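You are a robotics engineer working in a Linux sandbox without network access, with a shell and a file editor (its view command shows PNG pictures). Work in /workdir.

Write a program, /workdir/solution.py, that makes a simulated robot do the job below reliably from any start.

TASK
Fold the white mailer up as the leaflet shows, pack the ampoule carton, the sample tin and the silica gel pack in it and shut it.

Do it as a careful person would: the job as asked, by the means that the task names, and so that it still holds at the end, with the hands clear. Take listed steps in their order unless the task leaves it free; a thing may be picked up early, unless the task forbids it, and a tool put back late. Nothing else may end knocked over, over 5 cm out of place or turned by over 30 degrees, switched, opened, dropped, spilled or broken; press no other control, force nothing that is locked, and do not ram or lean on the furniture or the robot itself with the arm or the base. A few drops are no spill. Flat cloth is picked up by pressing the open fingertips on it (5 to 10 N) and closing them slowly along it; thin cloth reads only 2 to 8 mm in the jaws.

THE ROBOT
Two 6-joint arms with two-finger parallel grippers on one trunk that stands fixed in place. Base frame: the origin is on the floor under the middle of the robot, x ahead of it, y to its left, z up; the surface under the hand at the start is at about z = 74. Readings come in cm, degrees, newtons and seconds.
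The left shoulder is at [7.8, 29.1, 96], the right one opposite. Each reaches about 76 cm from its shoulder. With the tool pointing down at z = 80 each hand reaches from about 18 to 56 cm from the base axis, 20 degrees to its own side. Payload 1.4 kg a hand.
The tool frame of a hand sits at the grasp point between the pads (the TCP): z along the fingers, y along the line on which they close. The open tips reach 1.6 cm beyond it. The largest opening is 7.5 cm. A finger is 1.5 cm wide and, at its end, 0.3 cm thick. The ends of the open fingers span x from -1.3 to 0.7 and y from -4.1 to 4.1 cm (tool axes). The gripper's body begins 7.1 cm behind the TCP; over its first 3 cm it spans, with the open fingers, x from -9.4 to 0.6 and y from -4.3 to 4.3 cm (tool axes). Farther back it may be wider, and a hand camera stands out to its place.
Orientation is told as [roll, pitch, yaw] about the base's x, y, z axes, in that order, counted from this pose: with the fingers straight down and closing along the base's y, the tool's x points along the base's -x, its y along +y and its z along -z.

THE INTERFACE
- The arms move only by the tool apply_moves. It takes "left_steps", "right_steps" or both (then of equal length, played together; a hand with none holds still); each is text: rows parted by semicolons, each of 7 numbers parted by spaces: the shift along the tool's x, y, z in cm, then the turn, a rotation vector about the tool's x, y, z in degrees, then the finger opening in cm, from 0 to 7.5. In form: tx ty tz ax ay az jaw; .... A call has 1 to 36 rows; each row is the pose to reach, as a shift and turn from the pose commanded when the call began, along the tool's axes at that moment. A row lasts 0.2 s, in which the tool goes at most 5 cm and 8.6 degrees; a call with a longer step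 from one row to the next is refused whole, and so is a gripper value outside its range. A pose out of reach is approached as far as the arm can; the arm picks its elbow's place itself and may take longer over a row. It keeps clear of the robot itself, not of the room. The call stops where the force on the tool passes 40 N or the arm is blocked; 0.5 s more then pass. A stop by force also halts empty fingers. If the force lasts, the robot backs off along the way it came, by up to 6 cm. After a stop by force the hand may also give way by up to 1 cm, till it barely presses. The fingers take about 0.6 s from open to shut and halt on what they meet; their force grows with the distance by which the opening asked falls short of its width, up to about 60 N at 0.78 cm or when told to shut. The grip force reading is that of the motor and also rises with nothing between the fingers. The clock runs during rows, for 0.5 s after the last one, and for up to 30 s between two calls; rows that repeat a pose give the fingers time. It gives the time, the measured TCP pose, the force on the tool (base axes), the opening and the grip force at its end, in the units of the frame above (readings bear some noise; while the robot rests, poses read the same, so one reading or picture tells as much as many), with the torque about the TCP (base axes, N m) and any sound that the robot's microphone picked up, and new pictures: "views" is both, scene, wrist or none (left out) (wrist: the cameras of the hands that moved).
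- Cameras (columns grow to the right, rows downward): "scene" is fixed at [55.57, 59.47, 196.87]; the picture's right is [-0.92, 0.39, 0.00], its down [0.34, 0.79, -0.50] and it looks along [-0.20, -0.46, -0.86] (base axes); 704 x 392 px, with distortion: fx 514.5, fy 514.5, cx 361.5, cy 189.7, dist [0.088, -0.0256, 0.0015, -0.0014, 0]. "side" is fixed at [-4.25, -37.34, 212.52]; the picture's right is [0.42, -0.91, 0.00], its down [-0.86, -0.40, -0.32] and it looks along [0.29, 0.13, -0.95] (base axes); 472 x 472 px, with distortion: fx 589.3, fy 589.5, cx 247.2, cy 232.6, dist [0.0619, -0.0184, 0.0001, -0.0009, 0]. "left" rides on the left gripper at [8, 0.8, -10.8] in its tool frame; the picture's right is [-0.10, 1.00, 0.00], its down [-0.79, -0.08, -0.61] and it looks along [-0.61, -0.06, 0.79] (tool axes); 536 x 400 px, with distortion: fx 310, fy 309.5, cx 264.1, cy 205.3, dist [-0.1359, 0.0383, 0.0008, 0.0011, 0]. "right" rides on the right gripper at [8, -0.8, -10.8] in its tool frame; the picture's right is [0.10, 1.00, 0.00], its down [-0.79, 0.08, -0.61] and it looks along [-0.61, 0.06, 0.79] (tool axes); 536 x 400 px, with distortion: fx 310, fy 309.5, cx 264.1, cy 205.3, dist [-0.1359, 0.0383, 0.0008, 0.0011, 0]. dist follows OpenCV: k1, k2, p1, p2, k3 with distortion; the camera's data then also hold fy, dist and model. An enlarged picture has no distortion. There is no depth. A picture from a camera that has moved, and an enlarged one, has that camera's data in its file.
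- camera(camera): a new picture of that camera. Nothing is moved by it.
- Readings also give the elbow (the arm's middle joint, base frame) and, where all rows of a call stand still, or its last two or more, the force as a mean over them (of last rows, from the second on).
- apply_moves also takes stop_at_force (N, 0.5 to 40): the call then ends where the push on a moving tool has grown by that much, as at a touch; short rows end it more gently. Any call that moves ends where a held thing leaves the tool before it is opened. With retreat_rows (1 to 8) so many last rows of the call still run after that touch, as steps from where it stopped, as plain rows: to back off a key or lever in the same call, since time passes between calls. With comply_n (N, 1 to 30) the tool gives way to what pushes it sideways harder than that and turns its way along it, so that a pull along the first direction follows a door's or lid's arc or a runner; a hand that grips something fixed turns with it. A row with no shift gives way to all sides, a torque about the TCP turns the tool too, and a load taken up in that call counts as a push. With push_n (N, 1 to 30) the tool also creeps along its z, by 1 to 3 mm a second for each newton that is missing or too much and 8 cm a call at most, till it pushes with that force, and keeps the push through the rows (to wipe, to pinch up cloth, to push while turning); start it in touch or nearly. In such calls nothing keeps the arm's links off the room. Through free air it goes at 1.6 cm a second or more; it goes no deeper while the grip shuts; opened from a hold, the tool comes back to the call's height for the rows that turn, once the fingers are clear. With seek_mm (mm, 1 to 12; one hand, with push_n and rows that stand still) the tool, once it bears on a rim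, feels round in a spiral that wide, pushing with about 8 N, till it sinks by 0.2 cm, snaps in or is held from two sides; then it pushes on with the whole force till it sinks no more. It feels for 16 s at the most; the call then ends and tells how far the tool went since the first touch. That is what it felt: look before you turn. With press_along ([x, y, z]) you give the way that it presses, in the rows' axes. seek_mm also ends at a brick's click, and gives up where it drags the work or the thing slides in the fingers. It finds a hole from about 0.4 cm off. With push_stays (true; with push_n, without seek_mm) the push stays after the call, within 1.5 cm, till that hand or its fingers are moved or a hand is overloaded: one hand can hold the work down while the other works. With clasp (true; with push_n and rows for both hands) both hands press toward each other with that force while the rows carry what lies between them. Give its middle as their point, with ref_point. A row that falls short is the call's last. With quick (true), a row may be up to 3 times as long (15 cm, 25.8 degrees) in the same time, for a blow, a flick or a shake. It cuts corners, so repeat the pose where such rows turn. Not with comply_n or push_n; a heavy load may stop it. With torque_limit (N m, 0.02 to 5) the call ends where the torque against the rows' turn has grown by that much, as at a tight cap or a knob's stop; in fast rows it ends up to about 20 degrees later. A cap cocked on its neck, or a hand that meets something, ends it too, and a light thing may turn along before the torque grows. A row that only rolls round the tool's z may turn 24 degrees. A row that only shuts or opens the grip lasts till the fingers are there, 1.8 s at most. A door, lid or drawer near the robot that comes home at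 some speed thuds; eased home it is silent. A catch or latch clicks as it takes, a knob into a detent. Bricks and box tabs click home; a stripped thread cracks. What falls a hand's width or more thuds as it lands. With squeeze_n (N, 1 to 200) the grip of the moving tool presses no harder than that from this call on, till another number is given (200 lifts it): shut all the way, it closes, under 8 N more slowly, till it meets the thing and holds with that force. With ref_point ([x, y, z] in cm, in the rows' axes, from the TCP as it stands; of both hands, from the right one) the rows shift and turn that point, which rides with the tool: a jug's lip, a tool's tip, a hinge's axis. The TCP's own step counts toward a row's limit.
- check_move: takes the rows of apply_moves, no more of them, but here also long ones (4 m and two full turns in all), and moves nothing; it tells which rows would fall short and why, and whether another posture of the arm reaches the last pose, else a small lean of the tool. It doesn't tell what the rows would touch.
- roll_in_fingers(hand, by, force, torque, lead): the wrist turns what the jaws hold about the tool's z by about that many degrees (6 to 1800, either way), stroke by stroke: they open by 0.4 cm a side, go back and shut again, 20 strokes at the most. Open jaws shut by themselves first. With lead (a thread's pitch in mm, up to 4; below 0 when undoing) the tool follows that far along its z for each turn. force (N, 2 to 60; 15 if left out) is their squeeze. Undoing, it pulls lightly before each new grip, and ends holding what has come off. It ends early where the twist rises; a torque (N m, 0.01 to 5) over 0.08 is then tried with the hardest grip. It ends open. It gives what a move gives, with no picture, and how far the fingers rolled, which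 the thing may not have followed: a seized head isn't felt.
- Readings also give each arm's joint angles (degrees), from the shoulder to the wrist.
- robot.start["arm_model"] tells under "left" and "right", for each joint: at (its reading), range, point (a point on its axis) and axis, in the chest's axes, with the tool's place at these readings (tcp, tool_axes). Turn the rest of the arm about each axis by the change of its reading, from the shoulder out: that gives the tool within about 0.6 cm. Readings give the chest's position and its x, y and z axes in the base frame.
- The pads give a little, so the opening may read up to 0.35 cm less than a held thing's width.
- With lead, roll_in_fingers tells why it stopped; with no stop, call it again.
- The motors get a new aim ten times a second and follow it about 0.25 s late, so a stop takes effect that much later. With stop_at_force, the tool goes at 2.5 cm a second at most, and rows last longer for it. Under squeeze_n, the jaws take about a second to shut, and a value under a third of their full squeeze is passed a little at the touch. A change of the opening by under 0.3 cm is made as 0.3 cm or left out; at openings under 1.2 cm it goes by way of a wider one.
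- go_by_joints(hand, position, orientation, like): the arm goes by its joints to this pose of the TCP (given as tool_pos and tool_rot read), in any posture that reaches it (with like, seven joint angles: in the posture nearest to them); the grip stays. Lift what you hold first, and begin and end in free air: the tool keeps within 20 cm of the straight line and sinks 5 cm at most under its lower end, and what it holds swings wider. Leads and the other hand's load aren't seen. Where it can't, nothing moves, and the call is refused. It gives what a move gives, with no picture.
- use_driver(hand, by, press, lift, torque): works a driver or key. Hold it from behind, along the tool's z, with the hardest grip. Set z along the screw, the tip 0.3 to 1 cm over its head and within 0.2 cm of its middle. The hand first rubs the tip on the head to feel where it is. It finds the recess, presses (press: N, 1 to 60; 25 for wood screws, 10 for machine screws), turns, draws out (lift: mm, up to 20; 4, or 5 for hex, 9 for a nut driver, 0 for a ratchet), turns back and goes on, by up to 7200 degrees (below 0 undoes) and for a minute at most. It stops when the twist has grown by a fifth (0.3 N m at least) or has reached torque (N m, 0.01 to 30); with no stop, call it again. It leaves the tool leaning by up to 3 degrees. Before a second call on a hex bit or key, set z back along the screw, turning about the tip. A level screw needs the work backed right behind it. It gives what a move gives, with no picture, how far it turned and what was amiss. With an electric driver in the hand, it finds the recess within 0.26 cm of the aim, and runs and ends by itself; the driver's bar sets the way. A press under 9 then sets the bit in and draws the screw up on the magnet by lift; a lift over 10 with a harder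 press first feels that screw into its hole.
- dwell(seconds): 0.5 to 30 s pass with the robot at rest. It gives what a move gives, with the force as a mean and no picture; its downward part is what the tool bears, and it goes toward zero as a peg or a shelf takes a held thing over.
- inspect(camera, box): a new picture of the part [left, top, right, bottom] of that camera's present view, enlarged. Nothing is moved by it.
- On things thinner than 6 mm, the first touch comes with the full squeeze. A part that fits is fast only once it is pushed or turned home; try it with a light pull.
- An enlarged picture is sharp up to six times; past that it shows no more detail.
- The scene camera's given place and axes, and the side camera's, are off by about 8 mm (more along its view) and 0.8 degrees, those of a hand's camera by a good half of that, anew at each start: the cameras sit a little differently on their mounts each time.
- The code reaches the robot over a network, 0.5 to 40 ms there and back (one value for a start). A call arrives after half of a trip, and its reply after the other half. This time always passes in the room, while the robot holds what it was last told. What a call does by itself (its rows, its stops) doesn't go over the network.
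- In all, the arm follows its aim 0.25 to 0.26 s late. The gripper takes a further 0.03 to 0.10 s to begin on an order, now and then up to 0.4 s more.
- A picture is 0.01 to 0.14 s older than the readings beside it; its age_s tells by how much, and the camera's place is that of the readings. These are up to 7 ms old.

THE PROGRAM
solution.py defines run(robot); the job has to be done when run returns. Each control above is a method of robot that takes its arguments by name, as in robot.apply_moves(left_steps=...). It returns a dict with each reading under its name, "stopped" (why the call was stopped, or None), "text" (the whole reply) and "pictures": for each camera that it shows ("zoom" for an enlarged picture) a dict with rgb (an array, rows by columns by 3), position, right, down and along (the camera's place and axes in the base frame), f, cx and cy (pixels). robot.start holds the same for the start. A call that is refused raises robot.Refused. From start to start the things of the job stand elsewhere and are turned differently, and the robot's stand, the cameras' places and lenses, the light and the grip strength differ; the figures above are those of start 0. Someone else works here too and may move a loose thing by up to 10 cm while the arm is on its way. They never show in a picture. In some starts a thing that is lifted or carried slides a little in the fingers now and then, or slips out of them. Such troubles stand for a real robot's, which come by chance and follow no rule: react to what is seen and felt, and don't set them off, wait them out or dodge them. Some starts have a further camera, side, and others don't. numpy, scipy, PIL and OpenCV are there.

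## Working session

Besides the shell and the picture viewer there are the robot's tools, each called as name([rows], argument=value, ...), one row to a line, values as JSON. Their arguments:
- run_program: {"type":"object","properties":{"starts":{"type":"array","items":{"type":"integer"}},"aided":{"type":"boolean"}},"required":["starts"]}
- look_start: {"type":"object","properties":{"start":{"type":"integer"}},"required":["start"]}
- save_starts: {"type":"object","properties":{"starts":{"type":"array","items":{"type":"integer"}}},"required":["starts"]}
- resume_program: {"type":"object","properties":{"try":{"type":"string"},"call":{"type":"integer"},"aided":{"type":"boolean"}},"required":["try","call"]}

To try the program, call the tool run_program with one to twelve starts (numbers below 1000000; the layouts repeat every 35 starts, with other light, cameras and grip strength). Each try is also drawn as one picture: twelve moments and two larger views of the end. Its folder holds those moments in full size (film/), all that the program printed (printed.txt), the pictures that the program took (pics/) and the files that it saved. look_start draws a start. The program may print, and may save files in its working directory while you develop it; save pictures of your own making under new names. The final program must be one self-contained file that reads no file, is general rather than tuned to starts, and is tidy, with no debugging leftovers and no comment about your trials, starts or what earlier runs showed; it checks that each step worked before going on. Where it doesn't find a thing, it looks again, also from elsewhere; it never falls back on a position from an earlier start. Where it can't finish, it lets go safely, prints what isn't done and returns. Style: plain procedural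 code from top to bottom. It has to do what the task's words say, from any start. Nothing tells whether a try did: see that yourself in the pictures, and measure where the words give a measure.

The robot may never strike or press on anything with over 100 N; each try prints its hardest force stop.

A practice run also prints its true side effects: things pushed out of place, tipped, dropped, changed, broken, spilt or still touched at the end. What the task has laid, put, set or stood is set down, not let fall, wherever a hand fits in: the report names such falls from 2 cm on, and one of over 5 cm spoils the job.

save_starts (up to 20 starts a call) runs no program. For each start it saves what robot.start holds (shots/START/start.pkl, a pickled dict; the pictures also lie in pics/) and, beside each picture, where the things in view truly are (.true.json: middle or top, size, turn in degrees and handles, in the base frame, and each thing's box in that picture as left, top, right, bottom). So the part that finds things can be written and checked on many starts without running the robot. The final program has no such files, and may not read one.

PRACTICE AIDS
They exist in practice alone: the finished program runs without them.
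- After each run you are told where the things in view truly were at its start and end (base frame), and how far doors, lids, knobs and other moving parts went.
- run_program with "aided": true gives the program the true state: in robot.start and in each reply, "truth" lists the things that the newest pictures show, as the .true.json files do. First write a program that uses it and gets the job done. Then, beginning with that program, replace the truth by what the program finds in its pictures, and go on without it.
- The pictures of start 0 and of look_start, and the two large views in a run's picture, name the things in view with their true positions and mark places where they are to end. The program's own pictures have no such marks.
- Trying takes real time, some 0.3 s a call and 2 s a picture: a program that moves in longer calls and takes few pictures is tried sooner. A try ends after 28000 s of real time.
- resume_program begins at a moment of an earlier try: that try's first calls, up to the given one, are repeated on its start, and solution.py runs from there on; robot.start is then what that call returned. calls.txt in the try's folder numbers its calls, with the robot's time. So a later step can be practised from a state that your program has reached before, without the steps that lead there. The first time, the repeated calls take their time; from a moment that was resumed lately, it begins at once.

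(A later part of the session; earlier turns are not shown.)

View /workdir/tmp/m.png

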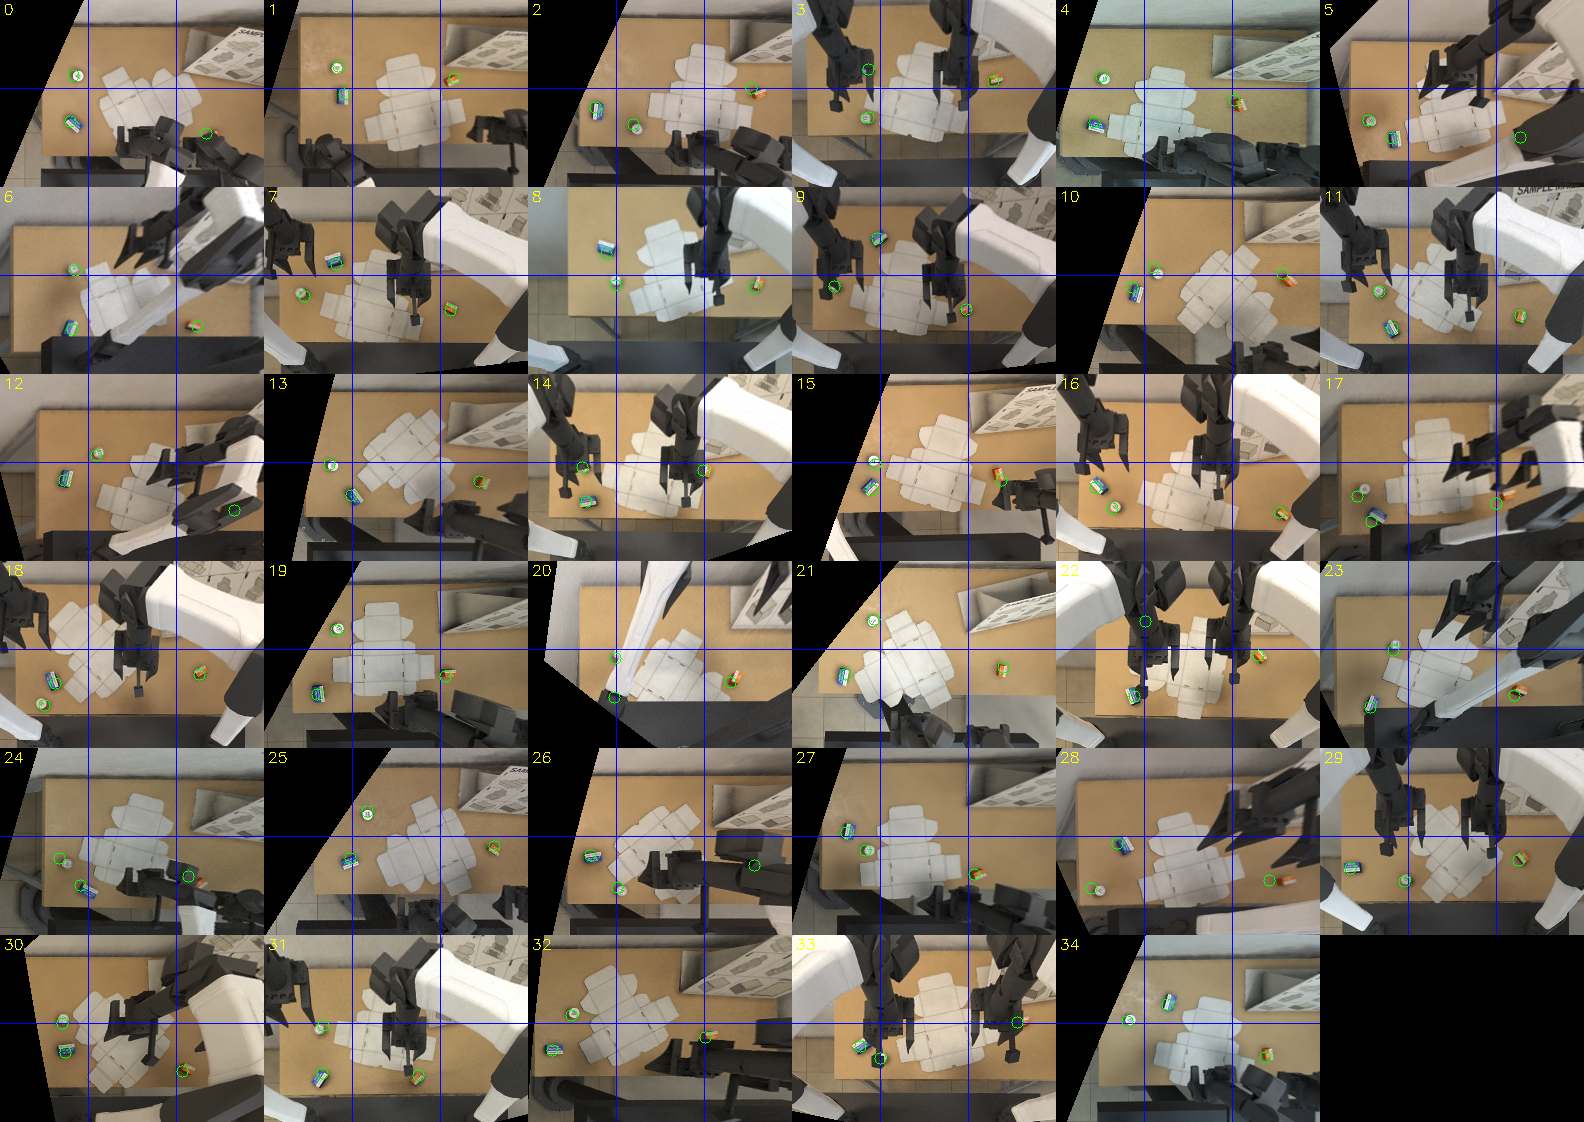

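```bash
cd /workdir && ls -la . src exp tools && wc -l src/* exp/common.py
```

```text
.:
total 2056
drwxr-xr-x 10 agent agent    4096 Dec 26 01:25 .
drwxr-xr-x 22 root  root     4096 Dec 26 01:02 ..
-rw-r--r--  1 agent agent     663 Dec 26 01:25 build.py
drwxr-xr-x  2 agent agent    4096 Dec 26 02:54 exp
drwxr-xr-x  2 agent agent    4096 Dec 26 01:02 pics
drwxr-xr-x 46 agent agent    4096 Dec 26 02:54 runs
drwxr-xr-x 37 agent agent    4096 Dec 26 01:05 shots
-rw-r--r--  1 agent agent 2049084 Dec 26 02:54 solution.py
drwxr-xr-x  2 agent agent    4096 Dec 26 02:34 src
drwxr-xr-x  3 agent agent    4096 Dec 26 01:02 start0
drwxr-xr-x  2 agent agent    4096 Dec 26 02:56 tmp
drwxr-xr-x  2 agent agent    4096 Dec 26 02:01 tools

exp:
total 104
drwxr-xr-x  2 agent agent  4096 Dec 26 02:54 .
drwxr-xr-x 10 agent agent  4096 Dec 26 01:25 ..
-rw-r--r--  1 agent agent  1196 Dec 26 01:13 cal.py
-rw-r--r--  1 agent agent 23666 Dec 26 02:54 common.py
-rw-r--r--  1 agent agent   541 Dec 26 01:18 e1.py
-rw-r--r--  1 agent agent  1183 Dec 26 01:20 e2.py
-rw-r--r--  1 agent agent  1068 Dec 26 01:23 e3.py
-rw-r--r--  1 agent agent   822 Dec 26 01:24 e4.py
-rw-r--r--  1 agent agent  1293 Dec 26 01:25 e5.py
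-rw-r--r--  1 agent agent   449 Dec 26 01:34 e6.py
-rw-r--r--  1 agent agent  1165 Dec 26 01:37 e7.py
-rw-r--r--  1 agent agent   845 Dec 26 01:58 e8.py
-rw-r--r--  1 agent agent  1300 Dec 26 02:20 f1.py
-rw-r--r--  1 agent agent   921 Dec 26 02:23 f2.py
-rw-r--r--  1 agent agent  1628 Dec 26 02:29 f3.py
-rw-r--r--  1 agent agent  2269 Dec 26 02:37 g1.py
-rw-r--r--  1 agent agent  3036 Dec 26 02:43 g2.py
-rw-r--r--  1 agent agent   968 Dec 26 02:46 g3.py
-rw-r--r--  1 agent agent   323 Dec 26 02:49 g4.py
-rw-r--r--  1 agent agent   832 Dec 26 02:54 g5.py
-rw-r--r--  1 agent agent  1937 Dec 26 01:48 k1.py

src:
total 44
drwxr-xr-x  2 agent agent 4096 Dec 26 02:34 .
drwxr-xr-x 10 agent agent 4096 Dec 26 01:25 ..
-rw-r--r--  1 agent agent   28 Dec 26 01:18 ORDER
-rw-r--r--  1 agent agent 9005 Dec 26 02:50 arm.py
-rw-r--r--  1 agent agent 6461 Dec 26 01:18 calib.py
-rw-r--r--  1 agent agent 1192 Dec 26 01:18 head.py
-rw-r--r--  1 agent agent 2908 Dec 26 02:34 model.py
-rw-r--r--  1 agent agent 3846 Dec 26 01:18 vision.py

tools:
total 56
drwxr-xr-x  2 agent agent 4096 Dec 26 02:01 .
drwxr-xr-x 10 agent agent 4096 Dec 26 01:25 ..
-rw-r--r--  1 agent agent 4424 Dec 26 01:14 calfit.py
-rw-r--r--  1 agent agent 1959 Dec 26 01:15 calmodel.py
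-rw-r--r--  1 agent agent  586 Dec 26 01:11 cam.py
-rw-r--r--  1 agent agent  302 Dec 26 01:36 env.py
-rw-r--r--  1 agent agent 1127 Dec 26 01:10 geo.py
-rw-r--r--  1 agent agent 1532 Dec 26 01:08 kin.py
-rw-r--r--  1 agent agent  602 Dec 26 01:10 mont.py
-rw-r--r--  1 agent agent 4244 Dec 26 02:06 plan.py
-rw-r--r--  1 agent agent 1680 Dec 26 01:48 shape.py
-rw-r--r--  1 agent agent  529 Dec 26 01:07 summ.py
    1 src/ORDER
  190 src/arm.py
  119 src/calib.py
   48 src/head.py
   59 src/model.py
   79 src/vision.py
  366 exp/common.py
  862 total
```

```bash
cd /workdir && cat src/head.py src/model.py src/arm.py
```

```text
"""Fold the white mailer, pack the carton, the tin and the gel pack in it and shut it.

Lengths are in cm and angles in degrees unless a name says otherwise."""
import cv2
import numpy as np
from scipy.ndimage import map_coordinates
from scipy.optimize import least_squares
from scipy.spatial.transform import Rotation

HANDS = ("left", "right")
S = {}


class Trouble(Exception):
    """A step did not work and cannot be made good."""


def turn(axis, degrees):
    """The rotation about a unit axis."""
    x, y, z = axis
    k = np.array([[0, -z, y], [z, 0, -x], [-y, x, 0.0]])
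    a = np.radians(degrees)
    return np.eye(3) + np.sin(a) * k + (1 - np.cos(a)) * (k @ k)


def from_vector(degrees):
    size = np.linalg.norm(degrees)
    return turn(np.asarray(degrees) / size, size) if size > 1e-12 else np.eye(3)


def to_vector(rot):
    return np.degrees(Rotation.from_matrix(rot).as_rotvec())


def unit(v):
    v = np.asarray(v, float)
    return v / np.linalg.norm(v, axis=-1, keepdims=True)


def wrap(degrees):
    return (degrees + 180) % 360 - 180


def cross(a, b):
    return a[..., [1, 2, 0]] * b[..., [2, 0, 1]] - a[..., [2, 0, 1]] * b[..., [1, 2, 0]]


X, Y, Z = np.eye(3)
# ---------------------------------------------------------------- the mailer's shape
TABLE = 74.0
CARD = 0.25


def mirrored(outline):
    return [(-x, y) for x, y in outline]


def flipped(outline):
    return [(x, -y) for x, y in outline]


def make_panels():
    """Name -> (parent, point on the crease, crease direction, outline), all as on the flat blank.

    x runs to the mailer's right and y toward its lid. A positive angle folds a panel up."""
    ear = [(9.0, 6.15), (14.2, 6.25), (14.55, 6.65), (14.55, 10.6), (12.05, 12.0), (9.0, 12.25)]
    wall = [(9.32, -6.05), (15.83, -6.05), (15.83, 6.05), (9.32, 6.05)]
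    top = [(15.83, -5.7), (16.5, -5.7), (16.5, 5.7), (15.83, 5.7)]
    inner = [(16.5, -5.68), (22.92, -5.37), (22.92, 5.37), (16.5, 5.68)]
    wing = [(8.21, 12.65), (9.8, 13.1), (11.2, 14.1), (12.6, 15.7), (13.88, 17.7), (13.88, 21.45), (8.21, 23.4)]
    tuck = [(7.83, 23.84), (7.83, 27.8), (7.25, 29.1), (5.9, 29.7)]
    notch = [(1.0, -12.42), (0.7, -11.7), (0.0, -11.42), (-0.7, -11.7), (-1.0, -12.42)]
    panels = {
        "base": (None, (0, -5.9), (1, 0), [(-9.32, -5.9), (9.32, -5.9), (9.32, 5.9), (-9.32, 5.9)]),
        "front": ("base", (0, -5.9), (-1, 0), [(-9.0, -12.42), (-9.0, -5.9), (9.0, -5.9), (9.0, -12.42)] + notch),
        "back": ("base", (0, 5.9), (1, 0), [(-9.0, 5.9), (9.0, 5.9), (9.0, 12.4), (-9.0, 12.4)]),
        "lid": ("back", (0, 12.4), (1, 0), [(-8.21, 12.4), (8.21, 12.4), (8.21, 23.84), (-8.21, 23.84)]),
        "tuck": ("lid", (0, 23.84), (1, 0), tuck + mirrored(tuck)[::-1]),
    }
    for name, s in (("R", 1), ("L", -1)):
        side = list if s > 0 else mirrored
        panels["front ear " + name] = ("front", (9.0 * s, 0), (0, -s), side(flipped(ear)))
        panels["back ear " + name] = ("back", (9.0 * s, 0), (0, -s), side(ear))
        panels["wall " + name] = ("base", (9.32 * s, 0), (0, -s), side(wall))
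        panels["top " + name] = ("wall " + name, (15.83 * s, 0), (0, -s), side(top))
        panels["inner " + name] = ("top " + name, (16.5 * s, 0), (0, -s), side(inner))
        panels["wing " + name] = ("lid", (8.21 * s, 0), (0, -s), side(wing))
    return panels


PANELS = make_panels()


def panel_frames(angles):
    """Name -> (rotation, shift) that take a panel from the flat blank to its place when the creases have these angles."""
    frames = {}
    for name, (parent, point, direction, _) in PANELS.items():
        rot, shift = frames.get(parent, (np.eye(3), np.zeros(3)))
        bend, point = turn((*direction, 0), angles.get(name, 0)), np.array([*point, CARD / 2])
        frames[name] = (rot @ bend, shift + rot @ (point - bend @ point))
    return frames


def on_panel(name, angles, x, y, off=0.0):
    """Where a point of a panel is in the mailer's frame; off leads from the card's middle to its inner face."""
    rot, shift = panel_frames(angles)[name]
    return rot @ (x, y, CARD / 2 + off) + shift
# ---------------------------------------------------------------- the arms
JOINTS = [0, 1, 3, 4, 5, 6]
DOWN = np.diag([-1.0, 1.0, -1.0])
TIP = np.array([-0.12, 0.0, 1.6])
STIFFNESS = np.array([260, 330, 320, 22, 17, 10.0])  # of the joints, N m per radian
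# What is unknown about an arm: joint zeros, sag, base shift, base tilt, camera shift, camera tilt.
ERROR_MEAN = np.r_[np.zeros(6), 0, 0.03, 0.04, 0.55, 0.15, 0, np.zeros(12)]
ERROR_SPREAD = np.r_[0.4, 0.4, 0.4, 2.5, 2.5, 2.5, 0.001, 0.05, 0.08, 0.15, 0.2, 0.001,
                     1.2, 1.2, 0.8, 0.3, 0.4, 0.1, 0.45, 0.45, 0.45, 0.45, 0.45, 0.45]


def from_rpy(rpy):
    return turn(Z, rpy[2]) @ turn(Y, rpy[1]) @ turn(X, rpy[0]) @ DOWN


def to_rpy(rot):
    return Rotation.from_matrix(rot @ DOWN).as_euler("xyz", degrees=True)


def set_up(robot):
    start = robot.start
    chest, axes = np.array(start["chest position"]), np.array(start["chest axes"]).T
    S.update(robot=robot, reply=start, arm={}, error={}, aim={}, jaw={}, meant={})
    for hand in HANDS:
        m = start["arm_model"][hand]
        S["arm"][hand] = dict(
            at=np.array(m["at"])[JOINTS], limits=np.array(m["range"])[JOINTS],
            points=np.array(m["point"])[JOINTS] @ axes.T + chest, axes=unit(np.array(m["axis"])[JOINTS] @ axes.T),
            tcp=axes @ m["tcp"] + chest, rot=Rotation.from_matrix(axes @ np.array(m["tool_axes"]).T).as_matrix())
        S["error"][hand] = ERROR_MEAN.copy()
        S["aim"][hand] = read_pose(hand)
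        S["jaw"][hand] = start[hand + "_width"]


def read_pose(hand):
    return np.array(S["reply"][hand + "_tool_pos"]), from_rpy(S["reply"][hand + "_tool_rot"])


def read_joints(hand):
    return np.array(S["reply"][hand + "_joint angles"])[JOINTS]


def chain(hand, q):
    """The TCP's place and axes, and each joint's place and axis, as the motors would read them."""
    arm = S["arm"][hand]
    rot, shift, points, axes = np.eye(3), np.zeros(3), [], []
    for point, axis, angle in zip(arm["points"], arm["axes"], q - arm["at"]):
        points.append(rot @ point + shift)
        axes.append(rot @ axis)
        rot = rot @ turn(axis, angle)
        shift = points[-1] - rot @ point
    return rot @ arm["tcp"] + shift, rot @ arm["rot"], np.array(points), np.array(axes)


def weight_torques(hand, q):
    p, rot, points, axes = chain(hand, q)
    middles = [(points[1] + points[2]) / 2, (points[2] + points[3]) / 2, points[4], p + rot @ (-4.4, 0, -10)]
    torques = np.zeros(6)
    for middle, mass, last in zip(middles, (1.3, 1.0, 0.7, 0.8), (2, 3, 4, 6)):
        torques[:last] += (axes[:last] * cross(middle - points[:last], -0.098 * mass * Z)).sum(1)
    return torques


def true_chain(hand, q, error=None, torques=None):
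    """Like chain, but where the arm truly is."""
    error = S["error"][hand] if error is None else error
    torques = weight_torques(hand, q) if torques is None else torques
    p, rot, points, axes = chain(hand, q + error[:6] + error[6:12] * torques)
    foot, tilt = S["arm"][hand]["points"][0], from_vector(error[15:18])
    shift = foot + error[12:15] - tilt @ foot
    return tilt @ p + shift, tilt @ rot, points @ tilt.T + shift, axes @ tilt.T


def solve(hand, tip, rot, q, rounds=30):
    """The joint readings that truly bring the fingertips to a pose, and by how much they miss it.

    Near the end of the reach the attitude gives way before the place does."""
    low, high = (S["arm"][hand]["limits"] + (2, -2)).T
    low[2] = 12
    for weight in (20, 4):
        for _ in range(rounds):
            p, now, points, axes = true_chain(hand, q)
            p = p + now @ TIP
            miss = np.r_[tip - p, np.radians(weight * to_vector(rot @ now.T))]
            if np.linalg.norm(miss) < 0.01:
                return q, 0.0
            jac = np.vstack([cross(axes, p - points).T, weight * axes.T])
            for _ in range(2):
                step = np.degrees(np.linalg.solve(jac.T @ jac + (0.5 + miss @ miss) * np.eye(6), jac.T @ miss))
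                jac[:, ((q <= low) & (step < 0)) | ((q >= high) & (step > 0))] = 0
            q = np.clip(q + step * min(1, 25 / max(np.abs(step).max(), 1e-9)), low, high)
    return q, np.linalg.norm(miss)


def tip_pose(hand):
    """Where the middle between the fingertips truly is, and the tool's axes."""
    q = read_joints(hand)
    p, rot = true_chain(hand, q)[:2]
    p = p + read_pose(hand)[0] - chain(hand, q)[0]
    return p + rot @ TIP, rot


def aimed_pose(hand):
    """The true pose that the arm was last told to take, and the joint readings that go with it."""
    p, rot = S["aim"][hand]
    q = read_joints(hand)
    for _ in range(4):
        now, now_rot, points, axes = chain(hand, q)
        jac = np.vstack([cross(axes, now - points).T, 20 * axes.T])
        miss = np.r_[p - now, np.radians(20 * to_vector(rot @ now_rot.T))]
        q = q + np.degrees(np.linalg.solve(jac.T @ jac + 0.5 * np.eye(6), jac.T @ miss))
    p, rot = true_chain(hand, q)[:2]
    return p + rot @ TIP, rot, q


def send(rows, **options):
    """Play rows of (TCP place, axes, opening) as the motors read them, for one hand or both."""
    count = len(next(iter(rows.values())))
    for hand in rows:
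        S["meant"].pop(hand, None)
    for first in range(0, count, 36):
        steps = {}
        for hand, poses in rows.items():
            p0, rot0 = S["aim"][hand]
            steps[hand + "_steps"] = ";".join(
                " ".join("%.3f" % v for v in (*(rot0.T @ (p - p0)), *to_vector(rot0.T @ rot), np.clip(jaw, 0, 7.5)))
                for p, rot, jaw in poses[first:first + 36])
        S["reply"] = S["robot"].apply_moves(**steps, **options)
        short = [hand for hand in rows if hand + " hand out of reach" in S["reply"]["text"]]
        for hand, poses in rows.items():
            p, rot, S["jaw"][hand] = poses[first:first + 36][-1]
            S["aim"][hand] = read_pose(hand) if S["reply"]["stopped"] or hand in short else (p, rot)
        if S["reply"]["stopped"] or short:
            print("!!", S["reply"]["stopped"], [l for l in S["reply"]["text"].split("\n") if "out of reach" in l])
            return False
    return True


def move(paths, step=2.5, **options):
    """Take the fingertips through true poses (tip, axes, opening[, push in N]), at most step cm in a row.

    paths holds one list of poses for each hand that moves; the lists are played together.
    A push is made by aiming the soft joints beyond the pose."""
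    paths = {hand: [(np.asarray(pose[0], float), *pose[1:], np.zeros(3))[:4] for pose in path] for hand, path in paths.items()}
    last = {hand: meant_pose(hand) for hand in paths}
    joints = {hand: aimed_pose(hand)[2] for hand in paths}
    rows = {hand: [] for hand in paths}
    for i in range(max(map(len, paths.values()))):
        goals = {hand: path[min(i, len(path) - 1)] for hand, path in paths.items()}
        turns = {hand: to_vector(goals[hand][1] @ last[hand][1].T) for hand in paths}
        count = max(max(np.linalg.norm(goals[hand][0] - last[hand][0]) / step,
                        np.linalg.norm(goals[hand][3] - last[hand][3]) / 5,
                        np.linalg.norm(turns[hand]) / min(7.0, 3 + 2.5 * step), 1) for hand in paths)
        count = int(np.ceil(count - 1e-6))
        for hand in paths:
            (p0, rot0, jaw0, push0), (p1, _, jaw1, push1) = last[hand], goals[hand]
            for t in np.arange(1, count + 1) / count:
                tip = p0 + t * (p1 - p0)
                q, miss = solve(hand, tip, from_vector(t * turns[hand]) @ rot0, joints[hand])
                if miss > 1.0:
                    raise Trouble("the %s hand cannot reach %s" % (hand, np.round(p1, 1)))
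                joints[hand] = q
                points, axes = chain(hand, q)[2:]
                give = np.degrees(cross(axes, (tip - points) / 100) @ (push0 + t * (push1 - push0)) / STIFFNESS)
                rows[hand].append((*chain(hand, q + give)[:2], jaw0 + t * (jaw1 - jaw0)))
        last = goals
    done = send(rows, **options)
    if done:
        S["meant"].update(last)
    return done


def meant_pose(hand):
    """The last pose of the last path, or else the pose that the arm aims at."""
    return S["meant"].get(hand) or (*aimed_pose(hand)[:2], S["jaw"][hand], np.zeros(3))


def swing(hand, tip, rot, jaw=None, **options):
    """Go through free air by turning all joints evenly."""
    q0 = aimed_pose(hand)[2]
    q1, miss = solve(hand, np.asarray(tip, float), rot, q0)
    if miss > 1.0:
        raise Trouble("the %s hand cannot reach %s" % (hand, np.round(tip, 1)))
    jaw = S["jaw"][hand] if jaw is None else jaw
    for count in range(2, 200):
        poses = [S["aim"][hand]] + [chain(hand, q0 + t * (q1 - q0))[:2] for t in np.arange(1, count + 1) / count]
        if all(np.linalg.norm(b[0] - a[0]) < 4.5 and np.linalg.norm(to_vector(b[1] @ a[1].T)) < 8
               for a, b in zip(poses, poses[1:])):
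            break
    return send({hand: [(p, r, jaw) for p, r in poses[1:]]}, **options)
```

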